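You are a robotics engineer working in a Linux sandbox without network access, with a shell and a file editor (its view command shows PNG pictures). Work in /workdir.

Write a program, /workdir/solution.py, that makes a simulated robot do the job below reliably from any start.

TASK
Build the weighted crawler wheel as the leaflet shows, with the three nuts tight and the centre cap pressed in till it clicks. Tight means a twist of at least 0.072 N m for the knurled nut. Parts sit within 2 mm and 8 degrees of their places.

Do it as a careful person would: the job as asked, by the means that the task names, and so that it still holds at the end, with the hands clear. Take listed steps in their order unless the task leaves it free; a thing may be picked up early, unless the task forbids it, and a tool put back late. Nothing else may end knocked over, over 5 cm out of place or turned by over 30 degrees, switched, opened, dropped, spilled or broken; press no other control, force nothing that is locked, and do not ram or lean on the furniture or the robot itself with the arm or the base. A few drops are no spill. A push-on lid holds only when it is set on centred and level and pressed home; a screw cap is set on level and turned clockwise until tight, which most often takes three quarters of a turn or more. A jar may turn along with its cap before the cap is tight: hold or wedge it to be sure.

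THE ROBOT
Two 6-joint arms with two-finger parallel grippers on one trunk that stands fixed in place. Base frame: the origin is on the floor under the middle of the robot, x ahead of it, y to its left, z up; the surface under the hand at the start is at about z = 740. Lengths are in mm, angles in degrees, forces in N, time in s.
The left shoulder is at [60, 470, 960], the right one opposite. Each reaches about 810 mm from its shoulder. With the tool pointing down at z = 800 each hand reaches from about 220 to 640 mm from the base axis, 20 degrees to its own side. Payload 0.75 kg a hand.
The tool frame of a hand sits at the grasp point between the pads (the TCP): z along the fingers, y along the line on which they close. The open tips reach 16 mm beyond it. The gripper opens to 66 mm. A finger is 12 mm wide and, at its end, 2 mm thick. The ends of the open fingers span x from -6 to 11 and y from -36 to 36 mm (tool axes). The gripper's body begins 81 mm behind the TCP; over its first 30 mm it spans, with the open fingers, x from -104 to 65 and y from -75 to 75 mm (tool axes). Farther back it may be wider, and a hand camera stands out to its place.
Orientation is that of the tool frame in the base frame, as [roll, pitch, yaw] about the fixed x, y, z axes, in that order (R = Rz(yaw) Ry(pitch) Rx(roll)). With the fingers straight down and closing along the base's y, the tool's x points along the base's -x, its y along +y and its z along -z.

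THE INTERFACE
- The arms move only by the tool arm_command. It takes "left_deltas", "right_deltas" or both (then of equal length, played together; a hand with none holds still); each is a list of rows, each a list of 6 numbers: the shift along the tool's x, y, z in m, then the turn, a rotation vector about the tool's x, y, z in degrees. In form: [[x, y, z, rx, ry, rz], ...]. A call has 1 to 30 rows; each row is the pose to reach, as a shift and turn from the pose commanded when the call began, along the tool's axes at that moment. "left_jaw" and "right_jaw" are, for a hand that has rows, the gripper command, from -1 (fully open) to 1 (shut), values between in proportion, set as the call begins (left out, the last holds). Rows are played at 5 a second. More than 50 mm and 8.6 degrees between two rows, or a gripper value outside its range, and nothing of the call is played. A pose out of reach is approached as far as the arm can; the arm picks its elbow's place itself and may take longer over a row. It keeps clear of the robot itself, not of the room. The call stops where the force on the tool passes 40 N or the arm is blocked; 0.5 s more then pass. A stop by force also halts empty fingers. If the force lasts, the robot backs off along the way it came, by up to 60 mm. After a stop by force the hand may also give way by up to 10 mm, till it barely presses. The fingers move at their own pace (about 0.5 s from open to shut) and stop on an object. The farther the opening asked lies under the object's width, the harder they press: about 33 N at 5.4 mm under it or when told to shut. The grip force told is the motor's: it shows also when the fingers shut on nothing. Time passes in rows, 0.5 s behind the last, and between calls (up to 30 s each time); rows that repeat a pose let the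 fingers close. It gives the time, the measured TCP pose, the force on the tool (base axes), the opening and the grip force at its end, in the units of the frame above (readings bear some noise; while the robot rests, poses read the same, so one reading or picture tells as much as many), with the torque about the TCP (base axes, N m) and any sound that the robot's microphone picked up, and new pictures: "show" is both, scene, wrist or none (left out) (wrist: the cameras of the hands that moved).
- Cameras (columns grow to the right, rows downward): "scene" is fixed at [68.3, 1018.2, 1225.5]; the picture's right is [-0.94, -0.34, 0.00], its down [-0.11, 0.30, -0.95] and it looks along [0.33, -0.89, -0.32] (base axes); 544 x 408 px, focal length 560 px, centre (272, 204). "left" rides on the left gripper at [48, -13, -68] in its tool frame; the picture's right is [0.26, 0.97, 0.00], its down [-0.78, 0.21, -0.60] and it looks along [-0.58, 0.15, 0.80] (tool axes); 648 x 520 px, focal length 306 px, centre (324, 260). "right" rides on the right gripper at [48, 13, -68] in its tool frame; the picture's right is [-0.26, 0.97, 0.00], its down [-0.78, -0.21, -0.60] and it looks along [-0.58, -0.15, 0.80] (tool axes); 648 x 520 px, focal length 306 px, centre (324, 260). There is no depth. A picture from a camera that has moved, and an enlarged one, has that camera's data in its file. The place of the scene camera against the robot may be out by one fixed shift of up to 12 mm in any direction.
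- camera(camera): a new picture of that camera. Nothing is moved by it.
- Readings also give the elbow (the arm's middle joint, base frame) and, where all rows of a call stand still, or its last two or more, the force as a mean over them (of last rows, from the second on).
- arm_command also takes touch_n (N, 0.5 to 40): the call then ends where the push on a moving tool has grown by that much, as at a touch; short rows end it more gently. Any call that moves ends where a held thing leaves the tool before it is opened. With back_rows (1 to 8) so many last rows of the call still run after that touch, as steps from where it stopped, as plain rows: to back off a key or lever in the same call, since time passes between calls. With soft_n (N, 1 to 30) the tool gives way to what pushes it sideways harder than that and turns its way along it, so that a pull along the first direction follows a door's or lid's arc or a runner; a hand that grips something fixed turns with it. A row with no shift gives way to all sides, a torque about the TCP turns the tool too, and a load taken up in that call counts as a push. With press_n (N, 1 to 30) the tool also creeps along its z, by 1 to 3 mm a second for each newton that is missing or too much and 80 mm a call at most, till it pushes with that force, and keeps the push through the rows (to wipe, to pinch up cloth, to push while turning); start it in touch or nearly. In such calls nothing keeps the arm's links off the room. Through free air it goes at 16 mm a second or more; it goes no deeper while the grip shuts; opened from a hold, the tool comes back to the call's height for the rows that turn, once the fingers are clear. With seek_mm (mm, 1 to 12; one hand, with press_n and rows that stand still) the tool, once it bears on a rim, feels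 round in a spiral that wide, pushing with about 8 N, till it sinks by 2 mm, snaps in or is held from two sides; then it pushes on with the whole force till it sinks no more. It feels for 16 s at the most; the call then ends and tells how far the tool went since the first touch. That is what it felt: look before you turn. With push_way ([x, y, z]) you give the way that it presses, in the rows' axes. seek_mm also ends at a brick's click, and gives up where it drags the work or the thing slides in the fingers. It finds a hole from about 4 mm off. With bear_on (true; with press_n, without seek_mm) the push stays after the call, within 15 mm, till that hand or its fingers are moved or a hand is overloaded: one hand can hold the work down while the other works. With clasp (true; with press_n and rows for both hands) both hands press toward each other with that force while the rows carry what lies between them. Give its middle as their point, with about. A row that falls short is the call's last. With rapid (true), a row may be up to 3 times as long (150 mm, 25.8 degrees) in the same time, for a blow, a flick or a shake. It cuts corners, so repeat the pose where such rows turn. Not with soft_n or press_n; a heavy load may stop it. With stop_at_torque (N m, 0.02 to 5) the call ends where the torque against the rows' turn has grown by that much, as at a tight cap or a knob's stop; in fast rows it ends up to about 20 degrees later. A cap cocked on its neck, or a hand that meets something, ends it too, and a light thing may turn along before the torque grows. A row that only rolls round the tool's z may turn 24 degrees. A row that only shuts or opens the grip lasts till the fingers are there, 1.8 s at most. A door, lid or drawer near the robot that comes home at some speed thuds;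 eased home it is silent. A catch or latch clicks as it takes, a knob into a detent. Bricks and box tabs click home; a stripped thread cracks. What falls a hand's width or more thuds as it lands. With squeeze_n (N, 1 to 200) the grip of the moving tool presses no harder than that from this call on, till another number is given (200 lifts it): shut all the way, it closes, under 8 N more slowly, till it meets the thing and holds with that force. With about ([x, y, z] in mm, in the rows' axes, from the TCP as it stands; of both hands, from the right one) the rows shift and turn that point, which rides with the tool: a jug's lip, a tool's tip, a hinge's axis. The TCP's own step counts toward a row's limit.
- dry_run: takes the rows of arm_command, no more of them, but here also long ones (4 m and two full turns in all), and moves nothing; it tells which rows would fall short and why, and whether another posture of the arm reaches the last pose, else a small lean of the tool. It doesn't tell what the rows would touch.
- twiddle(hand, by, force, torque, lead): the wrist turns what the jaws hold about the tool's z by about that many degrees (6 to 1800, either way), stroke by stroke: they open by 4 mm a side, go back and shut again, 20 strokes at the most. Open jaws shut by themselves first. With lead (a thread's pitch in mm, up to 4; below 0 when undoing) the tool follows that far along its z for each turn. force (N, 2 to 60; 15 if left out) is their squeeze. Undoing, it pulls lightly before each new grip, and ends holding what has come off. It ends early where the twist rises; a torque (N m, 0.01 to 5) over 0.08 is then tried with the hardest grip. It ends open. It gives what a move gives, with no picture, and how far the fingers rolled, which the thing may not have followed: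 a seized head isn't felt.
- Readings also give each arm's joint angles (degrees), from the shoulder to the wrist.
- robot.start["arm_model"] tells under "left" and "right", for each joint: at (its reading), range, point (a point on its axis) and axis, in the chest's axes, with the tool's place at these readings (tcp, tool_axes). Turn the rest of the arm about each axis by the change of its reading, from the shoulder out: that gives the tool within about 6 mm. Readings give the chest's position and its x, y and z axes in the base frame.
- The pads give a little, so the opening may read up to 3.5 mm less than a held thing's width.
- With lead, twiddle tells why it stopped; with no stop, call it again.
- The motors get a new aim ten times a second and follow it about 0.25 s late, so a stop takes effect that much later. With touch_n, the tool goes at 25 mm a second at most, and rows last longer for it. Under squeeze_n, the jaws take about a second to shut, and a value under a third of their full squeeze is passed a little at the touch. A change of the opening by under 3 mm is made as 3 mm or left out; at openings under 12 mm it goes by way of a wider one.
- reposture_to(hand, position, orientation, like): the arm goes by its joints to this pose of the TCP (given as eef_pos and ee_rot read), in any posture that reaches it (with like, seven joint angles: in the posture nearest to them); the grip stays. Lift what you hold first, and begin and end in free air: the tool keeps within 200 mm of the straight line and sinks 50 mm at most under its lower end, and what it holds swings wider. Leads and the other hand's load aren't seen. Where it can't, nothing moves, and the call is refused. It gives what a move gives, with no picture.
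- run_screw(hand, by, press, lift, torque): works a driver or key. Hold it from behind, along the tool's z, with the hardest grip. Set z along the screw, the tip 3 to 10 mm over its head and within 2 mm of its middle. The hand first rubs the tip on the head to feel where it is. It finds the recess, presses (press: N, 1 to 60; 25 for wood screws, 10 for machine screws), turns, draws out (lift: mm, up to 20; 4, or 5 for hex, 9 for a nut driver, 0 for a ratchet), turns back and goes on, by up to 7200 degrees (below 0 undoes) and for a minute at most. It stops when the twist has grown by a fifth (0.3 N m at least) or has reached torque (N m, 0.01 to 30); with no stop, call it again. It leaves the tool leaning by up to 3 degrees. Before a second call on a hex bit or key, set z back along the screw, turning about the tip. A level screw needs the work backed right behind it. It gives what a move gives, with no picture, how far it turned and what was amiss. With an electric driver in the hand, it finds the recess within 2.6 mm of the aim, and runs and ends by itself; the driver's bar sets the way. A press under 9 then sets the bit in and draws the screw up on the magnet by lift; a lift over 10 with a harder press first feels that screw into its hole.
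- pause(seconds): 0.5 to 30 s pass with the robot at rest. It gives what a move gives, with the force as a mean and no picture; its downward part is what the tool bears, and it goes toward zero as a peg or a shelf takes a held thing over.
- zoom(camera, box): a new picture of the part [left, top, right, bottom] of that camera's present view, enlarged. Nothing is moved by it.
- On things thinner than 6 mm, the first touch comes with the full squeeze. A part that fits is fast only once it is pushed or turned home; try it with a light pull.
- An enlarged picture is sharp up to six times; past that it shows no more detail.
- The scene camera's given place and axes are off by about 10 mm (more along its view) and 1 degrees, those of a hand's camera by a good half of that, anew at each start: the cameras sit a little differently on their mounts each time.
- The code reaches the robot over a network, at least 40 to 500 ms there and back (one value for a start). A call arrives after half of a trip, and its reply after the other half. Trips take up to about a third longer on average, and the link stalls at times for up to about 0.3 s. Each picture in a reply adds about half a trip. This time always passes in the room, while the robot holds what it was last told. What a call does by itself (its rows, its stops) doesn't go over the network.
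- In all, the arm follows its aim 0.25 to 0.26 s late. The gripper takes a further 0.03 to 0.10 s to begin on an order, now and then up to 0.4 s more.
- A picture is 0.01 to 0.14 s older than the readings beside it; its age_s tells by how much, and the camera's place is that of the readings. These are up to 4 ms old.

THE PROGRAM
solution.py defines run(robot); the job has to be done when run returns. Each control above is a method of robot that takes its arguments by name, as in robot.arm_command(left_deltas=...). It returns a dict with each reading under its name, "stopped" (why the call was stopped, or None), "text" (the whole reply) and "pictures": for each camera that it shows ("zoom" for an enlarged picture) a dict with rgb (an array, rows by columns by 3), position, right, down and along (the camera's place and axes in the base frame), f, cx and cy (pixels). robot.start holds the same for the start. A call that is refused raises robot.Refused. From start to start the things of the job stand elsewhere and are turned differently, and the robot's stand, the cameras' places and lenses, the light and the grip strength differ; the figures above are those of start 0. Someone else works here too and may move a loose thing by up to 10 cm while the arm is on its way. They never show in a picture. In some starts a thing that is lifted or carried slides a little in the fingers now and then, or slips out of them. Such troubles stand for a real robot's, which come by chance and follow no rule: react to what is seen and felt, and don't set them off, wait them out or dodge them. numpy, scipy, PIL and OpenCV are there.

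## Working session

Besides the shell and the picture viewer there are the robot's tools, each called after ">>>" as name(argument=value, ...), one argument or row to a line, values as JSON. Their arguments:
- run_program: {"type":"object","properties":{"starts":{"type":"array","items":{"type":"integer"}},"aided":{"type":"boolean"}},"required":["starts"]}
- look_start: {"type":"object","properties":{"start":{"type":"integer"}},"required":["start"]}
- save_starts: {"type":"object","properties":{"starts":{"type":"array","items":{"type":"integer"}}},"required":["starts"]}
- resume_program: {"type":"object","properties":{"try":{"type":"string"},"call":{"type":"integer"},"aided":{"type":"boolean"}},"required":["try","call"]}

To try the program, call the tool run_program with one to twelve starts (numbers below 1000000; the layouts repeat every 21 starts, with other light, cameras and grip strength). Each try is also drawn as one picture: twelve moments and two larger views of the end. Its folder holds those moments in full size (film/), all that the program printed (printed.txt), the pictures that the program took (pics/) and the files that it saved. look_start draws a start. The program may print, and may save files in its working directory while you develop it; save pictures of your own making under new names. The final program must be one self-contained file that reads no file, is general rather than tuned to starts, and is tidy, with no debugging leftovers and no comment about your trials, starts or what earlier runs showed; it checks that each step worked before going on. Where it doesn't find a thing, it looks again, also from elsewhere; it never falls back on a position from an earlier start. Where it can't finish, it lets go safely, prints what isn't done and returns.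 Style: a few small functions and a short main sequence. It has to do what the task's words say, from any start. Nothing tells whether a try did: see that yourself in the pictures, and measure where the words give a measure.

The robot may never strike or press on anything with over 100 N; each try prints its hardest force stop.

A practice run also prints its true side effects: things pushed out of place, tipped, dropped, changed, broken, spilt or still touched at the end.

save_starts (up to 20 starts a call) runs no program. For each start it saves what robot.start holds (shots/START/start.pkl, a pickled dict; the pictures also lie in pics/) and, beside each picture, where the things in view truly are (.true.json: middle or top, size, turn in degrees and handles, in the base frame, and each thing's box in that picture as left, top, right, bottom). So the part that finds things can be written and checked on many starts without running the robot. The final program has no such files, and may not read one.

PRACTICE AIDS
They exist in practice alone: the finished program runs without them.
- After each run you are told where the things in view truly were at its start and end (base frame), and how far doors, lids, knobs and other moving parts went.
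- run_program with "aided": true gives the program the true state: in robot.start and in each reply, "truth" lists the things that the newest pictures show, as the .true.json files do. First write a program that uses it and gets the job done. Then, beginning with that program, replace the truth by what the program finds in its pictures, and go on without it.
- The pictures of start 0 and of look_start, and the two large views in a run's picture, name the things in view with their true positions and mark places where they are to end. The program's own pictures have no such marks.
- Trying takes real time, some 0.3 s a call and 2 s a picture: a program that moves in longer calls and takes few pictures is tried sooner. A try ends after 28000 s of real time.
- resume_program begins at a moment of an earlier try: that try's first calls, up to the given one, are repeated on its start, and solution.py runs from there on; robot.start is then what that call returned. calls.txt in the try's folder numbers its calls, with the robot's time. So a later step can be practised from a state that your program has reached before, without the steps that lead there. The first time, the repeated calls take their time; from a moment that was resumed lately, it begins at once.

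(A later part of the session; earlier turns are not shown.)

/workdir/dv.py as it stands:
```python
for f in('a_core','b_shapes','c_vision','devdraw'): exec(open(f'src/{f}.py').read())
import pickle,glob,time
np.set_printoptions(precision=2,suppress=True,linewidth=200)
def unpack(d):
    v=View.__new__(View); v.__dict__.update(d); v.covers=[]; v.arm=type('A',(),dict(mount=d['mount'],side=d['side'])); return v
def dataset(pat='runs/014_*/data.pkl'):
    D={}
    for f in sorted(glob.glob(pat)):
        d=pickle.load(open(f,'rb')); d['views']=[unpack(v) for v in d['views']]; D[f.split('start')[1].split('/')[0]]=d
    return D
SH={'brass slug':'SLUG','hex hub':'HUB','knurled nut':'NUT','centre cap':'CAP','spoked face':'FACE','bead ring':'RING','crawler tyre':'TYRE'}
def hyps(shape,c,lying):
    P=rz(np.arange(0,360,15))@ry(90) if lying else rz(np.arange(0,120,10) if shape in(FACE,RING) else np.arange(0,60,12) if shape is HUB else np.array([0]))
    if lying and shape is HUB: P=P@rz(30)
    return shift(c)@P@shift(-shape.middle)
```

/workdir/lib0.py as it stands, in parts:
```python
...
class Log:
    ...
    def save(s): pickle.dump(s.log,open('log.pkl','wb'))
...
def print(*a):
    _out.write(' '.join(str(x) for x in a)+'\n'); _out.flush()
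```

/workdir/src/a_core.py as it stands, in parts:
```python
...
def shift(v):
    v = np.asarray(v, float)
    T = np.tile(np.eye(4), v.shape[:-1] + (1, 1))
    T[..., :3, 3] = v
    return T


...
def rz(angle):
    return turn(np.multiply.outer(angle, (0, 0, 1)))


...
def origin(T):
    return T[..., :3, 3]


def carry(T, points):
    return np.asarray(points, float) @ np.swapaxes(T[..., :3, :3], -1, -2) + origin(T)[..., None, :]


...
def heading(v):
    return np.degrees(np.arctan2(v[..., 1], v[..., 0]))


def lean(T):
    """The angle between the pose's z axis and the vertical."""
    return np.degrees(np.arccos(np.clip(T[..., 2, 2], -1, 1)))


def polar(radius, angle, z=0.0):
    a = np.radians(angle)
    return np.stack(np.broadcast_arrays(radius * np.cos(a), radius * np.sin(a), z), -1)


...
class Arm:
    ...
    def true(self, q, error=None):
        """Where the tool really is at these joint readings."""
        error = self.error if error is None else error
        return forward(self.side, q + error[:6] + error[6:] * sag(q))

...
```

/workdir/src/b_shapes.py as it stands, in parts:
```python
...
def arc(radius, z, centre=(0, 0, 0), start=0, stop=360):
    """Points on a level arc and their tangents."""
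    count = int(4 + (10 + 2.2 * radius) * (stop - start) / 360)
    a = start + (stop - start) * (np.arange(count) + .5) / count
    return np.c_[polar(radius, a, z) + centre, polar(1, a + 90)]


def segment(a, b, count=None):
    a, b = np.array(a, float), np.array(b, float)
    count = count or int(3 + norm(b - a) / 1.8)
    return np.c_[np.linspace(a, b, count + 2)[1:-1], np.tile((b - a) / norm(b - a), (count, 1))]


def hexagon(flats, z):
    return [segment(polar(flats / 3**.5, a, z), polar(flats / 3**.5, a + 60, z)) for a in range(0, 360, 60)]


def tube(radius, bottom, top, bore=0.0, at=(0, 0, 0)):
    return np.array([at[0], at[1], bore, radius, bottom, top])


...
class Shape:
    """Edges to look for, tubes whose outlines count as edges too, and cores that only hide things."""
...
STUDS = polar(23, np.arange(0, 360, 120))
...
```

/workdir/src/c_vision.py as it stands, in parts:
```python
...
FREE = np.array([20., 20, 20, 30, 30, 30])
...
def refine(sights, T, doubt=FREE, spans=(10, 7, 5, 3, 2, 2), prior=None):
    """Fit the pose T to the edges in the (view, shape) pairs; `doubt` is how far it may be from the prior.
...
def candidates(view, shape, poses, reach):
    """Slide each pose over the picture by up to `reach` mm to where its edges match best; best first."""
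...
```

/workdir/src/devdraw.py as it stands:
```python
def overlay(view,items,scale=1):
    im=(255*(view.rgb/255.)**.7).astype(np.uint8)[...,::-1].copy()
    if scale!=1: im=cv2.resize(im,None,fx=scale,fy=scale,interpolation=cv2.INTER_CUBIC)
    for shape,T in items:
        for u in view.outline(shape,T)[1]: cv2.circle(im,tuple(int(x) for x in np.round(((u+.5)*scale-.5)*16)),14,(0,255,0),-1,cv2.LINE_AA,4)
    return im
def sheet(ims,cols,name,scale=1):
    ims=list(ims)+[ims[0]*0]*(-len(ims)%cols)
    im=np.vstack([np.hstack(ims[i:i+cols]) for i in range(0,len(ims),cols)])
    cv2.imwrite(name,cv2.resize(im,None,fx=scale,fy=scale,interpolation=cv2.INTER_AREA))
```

View /workdir/start0/pics/000_scene.png

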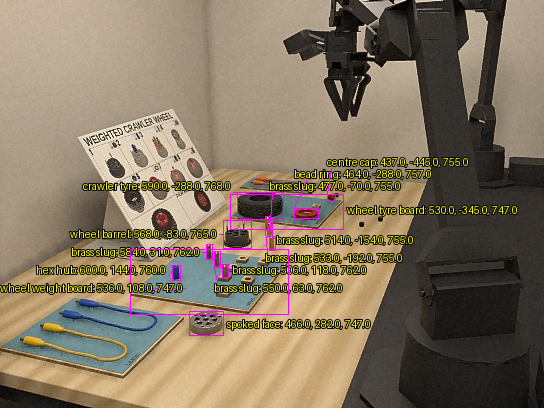

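View /workdir/start0/pics/000_left.png

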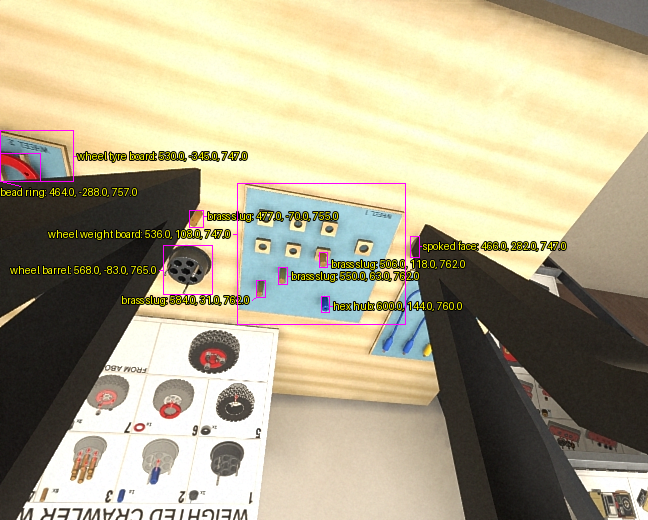

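View /workdir/v/leaf.png

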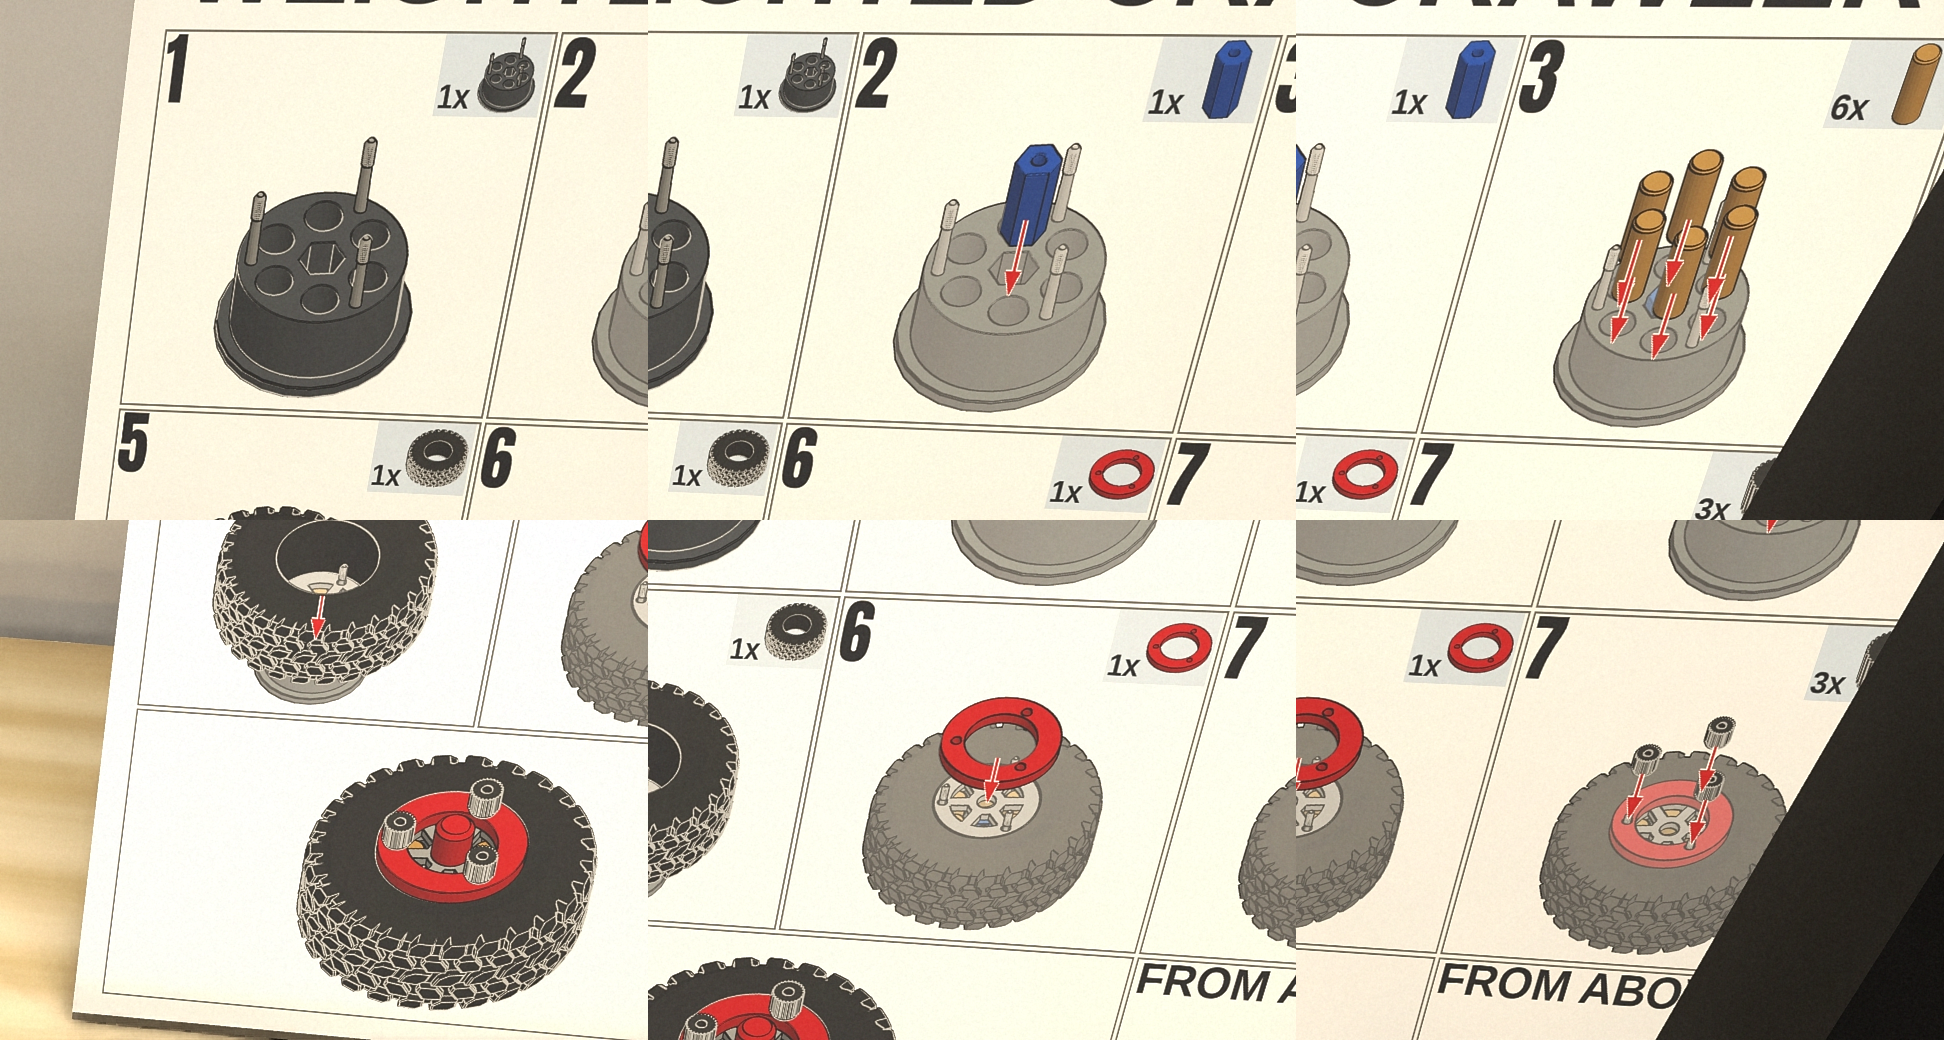

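View /workdir/v/CAP.png

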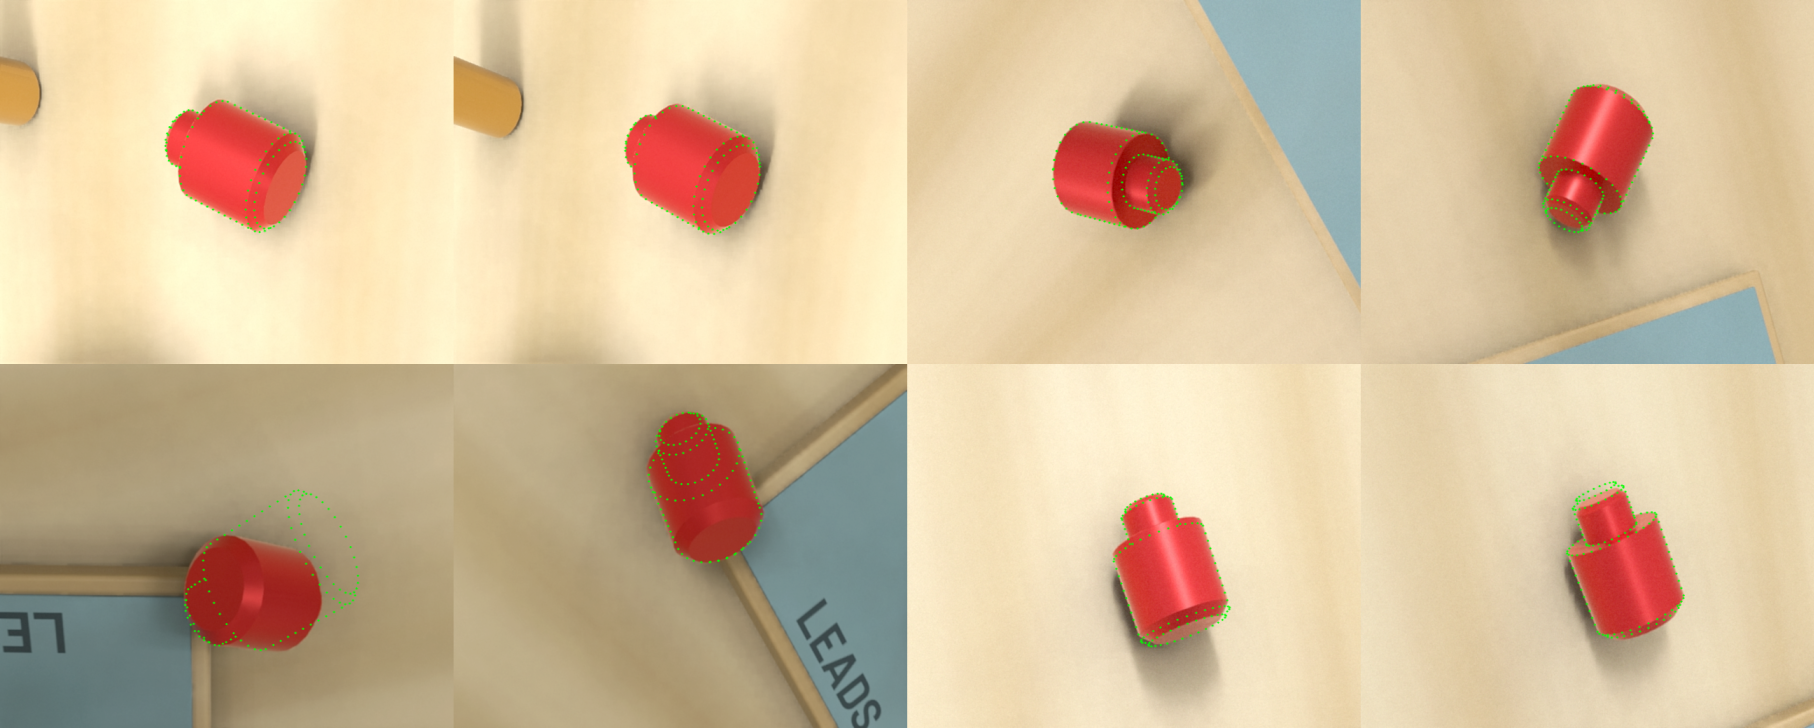

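View /workdir/v/TYRE.png

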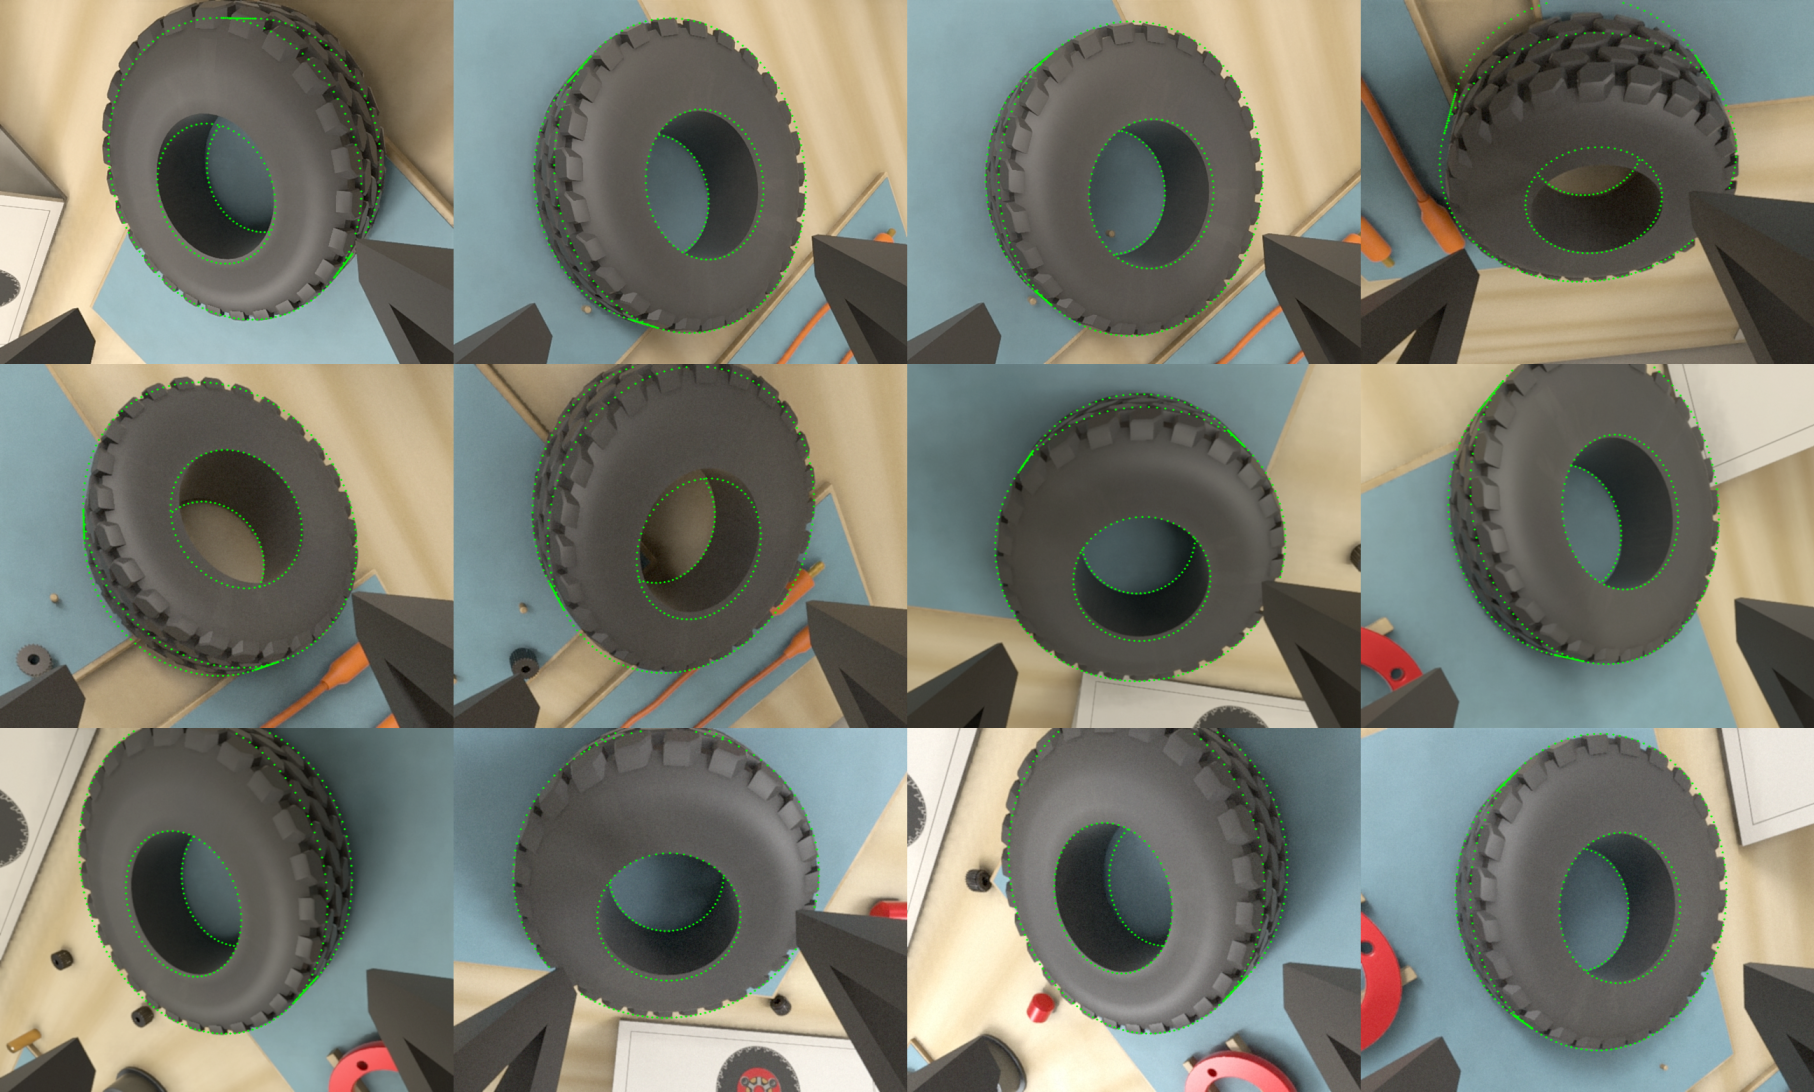

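```bash
cd /workdir && cat > rf.py <<'EOF'
exec(open('dv.py').read())
import sys
def windows(p):
    out=[]
    for a in range(0,360,60):
        r0,r1,w=p['w0'],p['w1'],p['sp']
        h0,h1=np.degrees(np.arcsin(w/r0)),np.degrees(np.arcsin(w/r1))
        out+=[arc(r1,14,start=a+h1,stop=a+60-h1),segment(polar(r0,a+h0,14),polar(r1,a+h1,14)),segment(polar(r0,a+60-h0,14),polar(r1,a+60-h1,14))]
    return out
M={
'brass slug':(dict(r=5.5,c=.7,e=4.8),lambda p:Shape([arc(p['r'],p['c']),arc(p['r'],31-p['c']),arc(p['e'],31),arc(p['e'],0)],[tube(p['r'],p['c'],31-p['c'])],[tube(p['e'],0,31)])),
'hex hub':(dict(f=12,c=.45,e=11.1,b=2.1),lambda p:Shape([*hexagon(p['f'],p['c']),*hexagon(p['f'],26-p['c']),*hexagon(p['e'],0),*hexagon(p['e'],26),arc(p['b'],0),arc(p['b'],26),*[segment(polar(p['f']/3**.5,a,0),polar(p['f']/3**.5,a,26),10) for a in range(0,360,60)]],[],[tube(p['f']/2+.05,p['c'],26-p['c']),tube(p['e']/2+.05,0,26)])),
'knurled nut':(dict(r=6.4,k=2,c=5.7,b=2.2,s=3),lambda p:Shape([arc(p['r'],p['k']),arc(p['r'],11),arc(p['c'],0),arc(p['s'],0),arc(p['b'],11)],[tube(p['r'],p['k'],11)],[tube(p['c'],0,p['k'])])),
'centre cap':(dict(r=8,s=6,c=1.4,e=6.6,t=4.5,tc=1,te=3.5),lambda p:Shape([arc(p['r'],p['s']),arc(p['r'],22-p['c']),arc(p['e'],22),arc(p['t'],p['tc']),arc(p['te'],0),arc(p['t'],p['s'])],[tube(p['r'],p['s'],22-p['c']),tube(p['t'],p['tc'],p['s'])],[tube(p['e'],22-p['c'],22),tube(p['te'],0,p['tc'])])),
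'spoked face':(dict(r=27.3,z=0,b=4.9,h=2.4,w0=9,w1=18.5,sp=3),lambda p:Shape([arc(p['r'],14),arc(p['r'],p['z']),arc(p['b'],14),*[arc(p['h'],14,s) for s in STUDS],*windows(p)],[tube(p['r'],p['z'],14)])),
'bead ring':(dict(r=31,i=19,h=2.4,t=6),lambda p:Shape([arc(p['r'],p['t']),arc(p['r'],0),arc(p['i'],p['t']),arc(p['i'],0),*[arc(p['h'],p['t'],s) for s in STUDS]],[tube(p['r'],0,p['t'],p['i'])])),
'crawler tyre':(dict(b=27.3,z=42,z0=0,r=59,s=6),lambda p:Shape([arc(p['b'],p['z']),arc(p['b'],p['z0']),arc(p['r'],42-p['s']),arc(p['r'],p['s'])],[tube(p['r'],p['s'],42-p['s'],p['b']+.3)],[tube(50,p['z0'],p['z'],p['b'])])),
}
D=dataset()
for name,(p,mk) in M.items():
    if len(sys.argv)>1 and not any(a in name for a in sys.argv[1:]): continue
    V=[v for d in D.values() for v in d['views'] if v.kind==name]; sh=mk(p)
    for v in V:
        H=hyps(globals()[SH[name]],v.t['centre'],v.t['tilt']>30)
        v.T,v.sc=max([refine([(v,sh)],T) for T in candidates(v,sh,H,15)[:4]],key=lambda f:f[1])
    med=np.median([v.sc for v in V]); V=[v for v in V if v.sc>.75*med][:14]
    def tot(p,keep=False):
        sh=mk(p); r=[refine([(v,sh)],v.T,FREE,(3,2,2)) for v in V]
        if keep:
            for v,x in zip(V,r): v.T,v.sc=x
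        return np.mean([x[1] for x in r])
    best=tot(p,True); print(name,len(V),'start %.3f'%best)
    for st in(.4,.2,.1,.05):
        if 'tyre' in name: st*=3
        for k in p:
            for sg in(1,-1):
                while 1:
                    q=dict(p); q[k]=round(q[k]+sg*st,3); s=tot(q)
                    if s>best+.001: p=q; best=tot(p,True)
                    else: break
    sh=mk(p); print('  ',p,'%.3f'%best)
    e=np.array([carry(v.T,[sh.middle])[0]-v.t['centre'] for v in V]); print('   dz',e[:,2],'lean',np.array([lean(v.T) for v in V]).round(1))
    sheet([overlay(v,[(sh,v.T)]) for v in V[:4]],4,'v/%s.png'%SH[name],.7)
EOF
time python rf.py
```

```text
brass slug 14 start 0.868
   {'r': 5.5, 'c': 0.8, 'e': 4.7} 0.896
   dz [ 0.57  0.91 -0.26  0.43  0.19  0.4  -0.63 -0.3   0.88 -0.5   0.93 -0.13 -0.24 -0.1 ] lean [89.9 90.   0.3  0.2  0.4  0.3  0.5  0.3 90.2 90.2  0.1  0.3  0.3  0.1]
hex hub 8 start 0.757
   {'f': 12.1, 'c': 0.4, 'e': 11.65, 'b': 2.15} 0.790
   dz [ 0.31 -1.82 -2.86 -3.22 -1.84 -2.16 -2.83 -2.15] lean [ 0.4  0.3 90.4 88.3  0.5  0.5  0.4  1.7]
knurled nut 14 start 0.763
   {'r': 6.4, 'k': 2.8, 'c': 4.5, 'b': 2.2, 's': 3} 0.786
   dz [ 3.01  2.57  1.23  2.25  1.53  1.37 -6.65  2.65 -1.11  0.19 -0.84 -0.02  1.54  0.6 ] lean [ 0.9  4.7  0.5  0.3  1.2  4.8 90.5 90.5  2.2  5.9  2.2  3.8  5.4  5.7]
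centre cap 6 start 0.743
   {'r': 7.95, 's': 6, 'c': 2.0, 'e': 5.95, 't': 4.5, 'tc': 0.95, 'te': 3.5} 0.864
   dz [-0.37 -0.65 -1.12 -1.12  0.15  0.5 ] lean [89.8 89.7 89.8 89.6 89.7 89.8]
spoked face 6 start 0.753
   {'r': 27.35, 'z': 0.4, 'b': 4.95, 'h': 2.5, 'w0': 9, 'w1': 19.0, 'sp': 3} 0.887
   dz [-0.62 -1.28 -1.69  0.1   0.56  1.46] lean [ 9.9  0.1  0.1 11.5  0.5  0.2]
bead ring 8 start 0.810
   {'r': 30.9, 'i': 18.75, 'h': 2.55, 't': 5.8} 0.856
   dz [ 0.32 -0.02 -0.73 -0.67 -0.17 -0.4   0.59 -0.71] lean [0.8 0.5 0.9 0.6 0.4 0.5 0.7 0.4]
crawler tyre 11 start 0.577
   {'b': 27.3, 'z': 38.4, 'z0': 1.8, 'r': 59, 's': 6.6} 0.690
   dz [ 2.74  3.43 -3.74 -1.85 -0.67  1.65  1.83  1.69  0.97  1.29  1.7 ] lean [2.  1.6 1.8 5.7 7.4 1.6 2.2 1.8 2.2 1.7 1.7]
real	0m25.889s
user	0m25.632s
sys	0m0.347s
```

```bash
cd /workdir && python -c "
from PIL import Image
I=[Image.open('v/%s.png'%n) for n in ('HUB','NUT','TYRE')]
m=Image.new('RGB',(I[0].width,sum(i.height for i in I)))
y=0
for i in I: m.paste(i,(0,y)); y+=i.height
m.save('v/a.png')"; python -c "
import json
for c in ['left','right','scene']:
  for t in json.load(open('/workdir/shots/13/pics/000_%s.true.json'%c))['things']: print(t)
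" | sort -u -k2,3 | cut -c1-260
```

```text
{'name': 'bead ring', 'centre': [460.0, -196.0, 757.0], 'size': [62.0, 62.0, 6.0], 'yaw': -90.0, 'tilt': 0, 'foot_top_z': [754.0, 760.0], 'box': [0, 108, 42, 168]}
{'name': 'brass slug', 'centre': [508.0, 219.0, 762.0], 'size': [11.0, 11.0, 31.0], 'yaw': -91.0, 'tilt': 0, 'foot_top_z': [747.0, 778.0], 'box': [354, 251, 365, 267]}
{'name': 'centre cap', 'centre': [618.0, -110.0, 748.0], 'size': [16.0, 16.0, 22.0], 'yaw': -136.0, 'tilt': 90, 'foot_top_z': [740.0, 756.0]}
{'name': 'crawler tyre', 'centre': [664.0, -351.0, 767.0], 'size': [120.0, 120.0, 42.0], 'yaw': -87.0, 'tilt': 8, 'foot_top_z': [738.0, 796.0]}
{'name': 'hex hub', 'centre': [402.0, 306.0, 746.0], 'size': [12.0, 14.0, 26.0], 'yaw': 85.0, 'tilt': 90, 'foot_top_z': [737.0, 755.0], 'box': [439, 188, 459, 211]}
{'name': 'knurled nut', 'centre': [395.0, -221.0, 746.0], 'size': [13.0, 13.0, 11.0], 'yaw': -90.0, 'tilt': 90, 'foot_top_z': [738.0, 754.0]}
{'name': 'spoked face', 'centre': [615.0, 129.0, 754.0], 'size': [55.0, 55.0, 14.0], 'yaw': 158.0, 'tilt': 0, 'foot_top_z': [747.0, 761.0], 'box': [262, 281, 298, 313]}
{'name': 'wheel barrel', 'centre': [543.0, -44.0, 765.0], 'size': [64.0, 64.0, 51.0], 'yaw': -77.0, 'tilt': 0, 'foot_top_z': [740.0, 791.0]}
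{'name': 'wheel weight board', 'centre': [537.0, 208.0, 747.0], 'size': [230.0, 240.0, 15.0], 'yaw': -91.0, 'tilt': 0, 'foot_top_z': [740.0, 755.0], 'box': [253, 165, 455, 331]}
```

View /workdir/v/a.png

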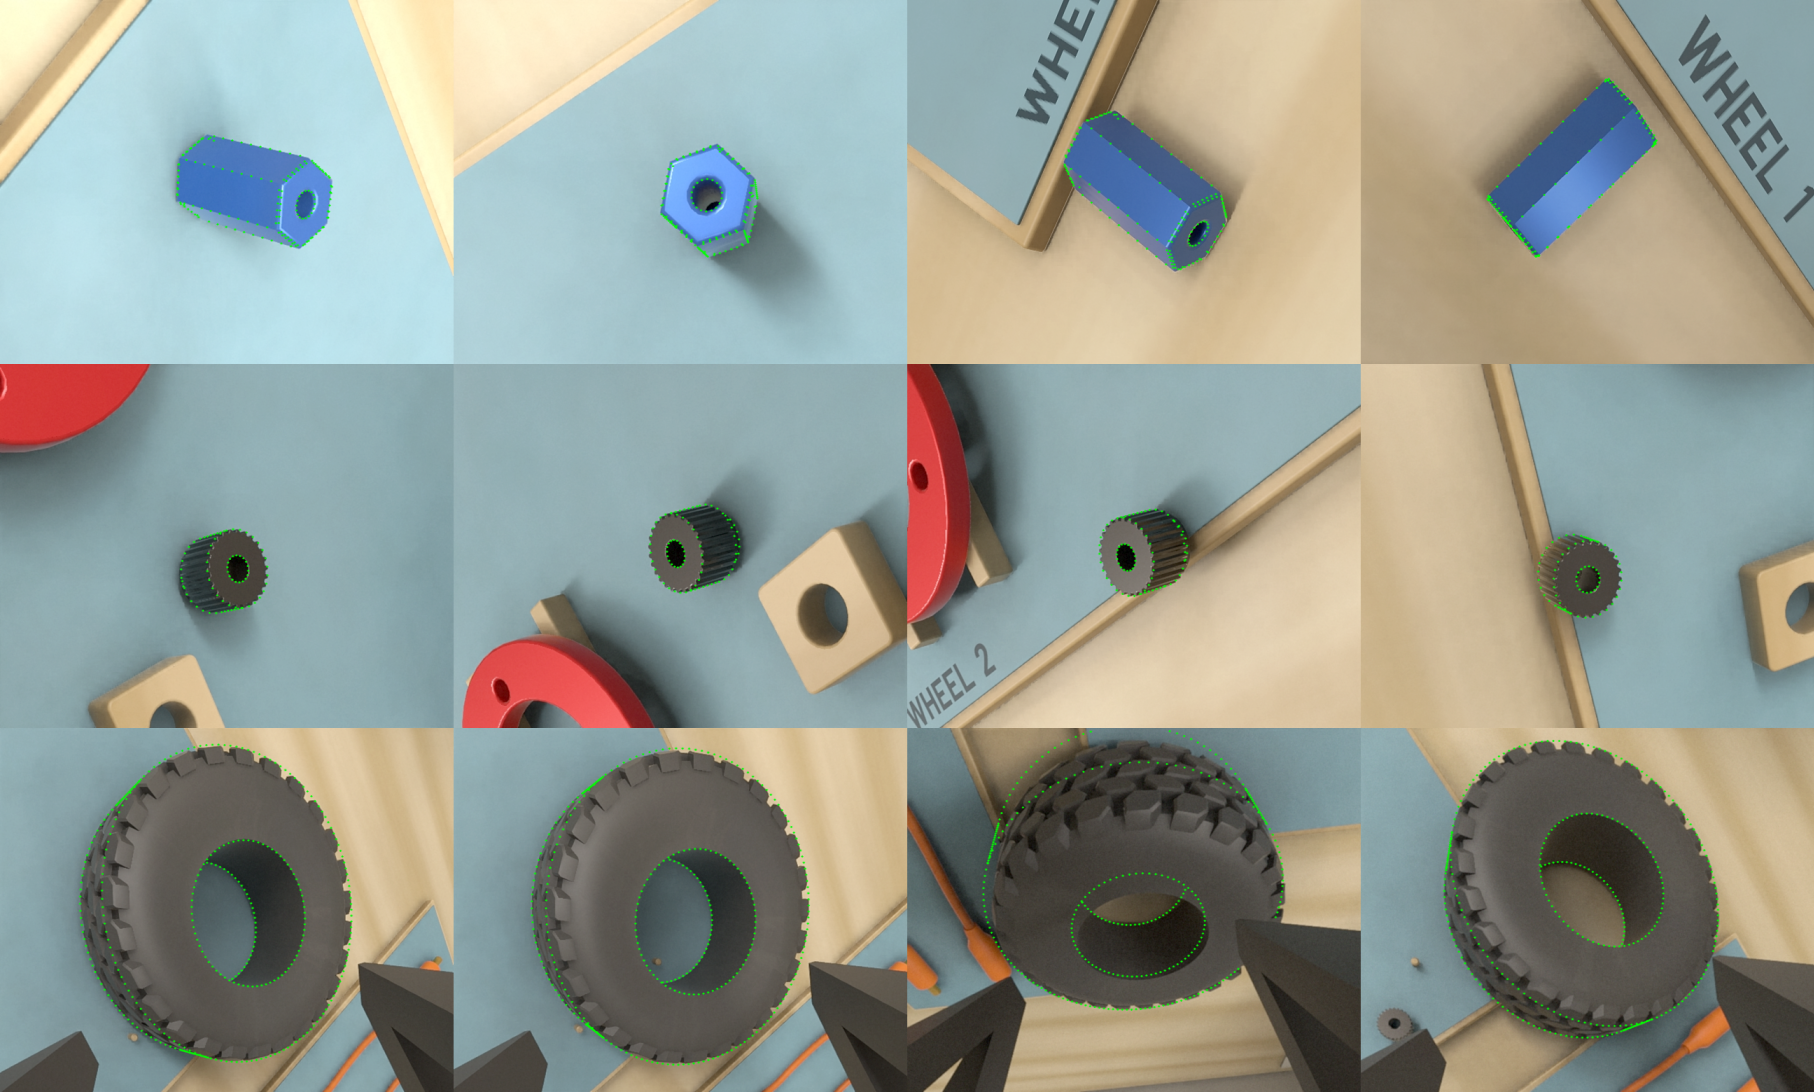

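```bash
cd /workdir && cat > rf2.py <<'EOF'
src=open('rf.py').read(); exec(src[:src.index('D=dataset()')])
M['hex hub']=(dict(f=12,c=.4,e=11.4,b=2.15,L=25.8),lambda p:Shape([*hexagon(p['f'],p['c']),*hexagon(p['f'],p['L']-p['c']),*hexagon(p['e'],0),*hexagon(p['e'],p['L']),arc(p['b'],0),arc(p['b'],p['L']),*[segment(polar(p['f']/3**.5,a,0),polar(p['f']/3**.5,a,26),10) for a in range(0,360,60)]],[],[tube(p['f']/2+.05,p['c'],p['L']-p['c']),tube(p['e']/2+.05,0,p['L'])]))
M['knurled nut']=(dict(r=6.5,rt=6.3,k=2,c=5.7,b=2.2,s=3,L=11),lambda p:Shape([arc(p['rt'],p['k']),arc(p['rt'],p['L']),arc(p['c'],0),arc(p['s'],0),arc(p['b'],p['L'])],[tube(p['r'],p['k'],p['L'])],[tube(p['c'],0,p['k'])]))
M['crawler tyre']=(dict(b=27.5,z=39,z0=3,r=59,s=7,r2=59,s2=7),lambda p:Shape([arc(p['b'],p['z']),arc(p['b'],p['z0']),arc(p['r'],42-p['s']),arc(p['r2'],p['s2'])],[],[tube(min(p['r'],p['r2']),p['s2'],42-p['s'],p['b']+.3),tube(50,p['z0'],p['z'],p['b'])]))
D=dataset()
for name,(p,mk) in M.items():
    if len(sys.argv)>1 and not any(a in name for a in sys.argv[1:]): continue
    V=[v for d in D.values() for v in d['views'] if v.kind==name and v.t['tilt'] in(0,90)]; sh=mk(p)
    for v in V:
        H=hyps(globals()[SH[name]],v.t['centre'],v.t['tilt']>30)
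        v.T,v.sc=max([refine([(v,sh)],T) for T in candidates(v,sh,H,15)[:4]],key=lambda f:f[1])
        c=carry(v.T,[sh.middle])[0]; ray=c-origin(v.camera)
        if v.t['tilt']==0:
            v.T=shift(c)@rz(heading(v.T[:,0]))@shift(-sh.middle); z=v.t['foot_top_z'][0]+sh.middle[2]; v.d=np.array([20,20,.15,.2,.2,30])
        else: z=v.t['centre'][2]+(.4 if 'nut' in name else 0); v.d=np.array([20,20,.15,30,30,30])
        v.T=v.P=shift(ray*(z-.2-c[2])/ray[2])@v.T
        v.T,v.sc=refine([(v,sh)],v.T,v.d,(5,3,2,2),v.P)
    med=np.median([v.sc for v in V]); V=[v for v in V if v.sc>.75*med][:20]
    def tot(p,keep=False):
        sh=mk(p); r=[refine([(v,sh)],v.T,v.d,(3,2,2),v.P) for v in V]
        if keep:
            for v,x in zip(V,r): v.T,v.sc=x
        return np.mean([x[1] for x in r])
    best=tot(p,True); print(name,len(V),'start %.3f'%best)
    for st in(.4,.2,.1,.05,.1,.05):
        if 'tyre' in name: st*=3
        for k in p:
            for sg in(1,-1):
                while 1:
                    q=dict(p); q[k]=round(q[k]+sg*st,3); s=tot(q)
                    if s>best+.001: p=q; best=tot(p,True)
                    else: break
    sh=mk(p); print('  ',p,'%.3f'%best)
    for v in V: v.F=refine([(v,sh)],v.T,FREE,(5,3,2,2))[0]
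    print('   free dz',np.array([(carry(v.F,[sh.middle])-carry(v.P,[sh.middle]))[0,2] for v in V]),'lean',np.array([lean(v.F) for v in V]).round(1))
EOF
time python rf2.py
```

```text
brass slug 18 start 0.840
   {'r': 5.5, 'c': 0.75, 'e': 4.7} 0.871
   free dz [ 0.67  0.94 -0.65  0.01 -0.27  0.01 -0.98 -0.63  0.97 -0.4   0.47 -0.57 -0.65 -0.54  0.64  1.24 -0.5  -1.91] lean [89.7 90.   0.3  0.1  0.4  0.4  0.4  0.2 90.5 90.1  0.1  0.3  0.3  0.  90.1 90.2  0.5  0.3]
hex hub 8 start 0.759
   {'f': 12, 'c': 0.4, 'e': 11.5, 'b': 2.15, 'L': 25.8} 0.761
   free dz [ 1.97 -0.44 -1.29 -0.16 -0.3  -0.4  -1.19 -0.6 ] lean [ 0.5  0.2 89.6 91.5  0.4  0.5  0.3  0.5]
knurled nut 20 start 0.740
   {'r': 6.5, 'rt': 5.9, 'k': 2, 'c': 5.3, 'b': 2.2, 's': 3, 'L': 11} 0.812
   free dz [ 1.32  0.85  0.77  0.09 -0.52 -0.43 -3.1  -1.93 -0.97  2.58 -1.47  0.69  0.13  0.51  0.27  0.49  1.05 -2.43 -0.65 -0.55] lean [ 5.3  6.1  0.9  3.2  2.   0.9 89.6 89.6  0.8  4.2  3.4  0.8  2.   0.8  0.9  0.9  0.6  3.1  0.8 89.1]
centre cap 6 start 0.667
   {'r': 7.85, 's': 6, 'c': 2.0, 'e': 5.95, 't': 4.4, 'tc': 0.9, 'te': 3.5} 0.853
   free dz [ 0.67  0.4   0.41 -0.06  0.47  0.75] lean [89.5 89.5 90.3 90.2 89.6 90.1]
spoked face 4 start 0.708
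   {'r': 27.3, 'z': 0, 'b': 4.9, 'h': 2.5, 'w0': 9, 'w1': 19.0, 'sp': 3} 0.830
   free dz [-1.05 -1.54  0.73  1.6 ] lean [0.1 0.1 0.4 0.1]
bead ring 8 start 0.724
   {'r': 30.9, 'i': 18.7, 'h': 2.55, 't': 5.75} 0.828
   free dz [ 0.65  0.22 -0.36 -0.27  0.29  0.01  0.96 -0.32] lean [0.5 0.5 0.7 0.6 0.4 0.4 0.5 0.4]
crawler tyre 9 start 0.465
   {'b': 28.4, 'z': 37.95, 'z0': 1.5, 'r': 60.8, 's': 9.25, 'r2': 60.2, 's2': 4.6} 0.701
   free dz [-0.07  0.77  1.02  0.13  0.09 -0.15  0.3  -0.64 -0.31] lean [0.5 0.3 0.3 0.3 0.5 0.2 0.6 0.2 0.2]
real	0m42.891s
user	0m42.553s
sys	0m0.280s
```

```bash
cd /workdir && for s in 31 47; do tail -5 runs/014_start$s/printed.txt | cut -c1-400; tail -3 runs/014_start$s/calls.txt | cut -c1-300; done; grep -h '#' runs/014_*/dbg.txt | cut -c1-330 | head; head -3 runs/014_start29/calls.txt | cut -c1-200; ls runs/014_start29
```

```text
           ~~~~~~~~~~~~^^
Refused: row 7 steps farther than a row can; nothing moved
110 247.6 s arm_command
111 251.6 s arm_command
112 251.9 s zoom
           ~~~~~~~~~~~~^^
Refused: row 1 steps farther than a row can; nothing moved
112 245.6 s arm_command
113 247.6 s arm_command
114 247.7 s zoom
   # 108 arm_command None ["right hand out of reach, approached as far as the arm can: row 11 (row 11: the arm would meet the robot's body; short by 1.0 mm and 4.0 degrees)"]
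   # 111 arm_command None ["right hand out of reach, approached as far as the arm can: row 16 (row 16: the arm would meet the robot's body; short by 8.0 mm and 1.0 degrees)"]
   # 111 arm_command None ["right hand out of reach, approached as far as the arm can: row 4 (row 4: the arm would meet the robot's body; short by 3.0 mm and 4.0 degrees)"]
   # 112 arm_command None ["right hand out of reach, approached as far as the arm can: row 1 (row 1: the arm would meet the robot's body; short by 3.0 mm and 7.0 degrees)"]
1 1.8 s reposture_to
2 3.3 s reposture_to
3 5.1 s arm_command
calls.txt
data.pkl
dbg.txt
film
film.png
pics
printed.txt
solution.py
```

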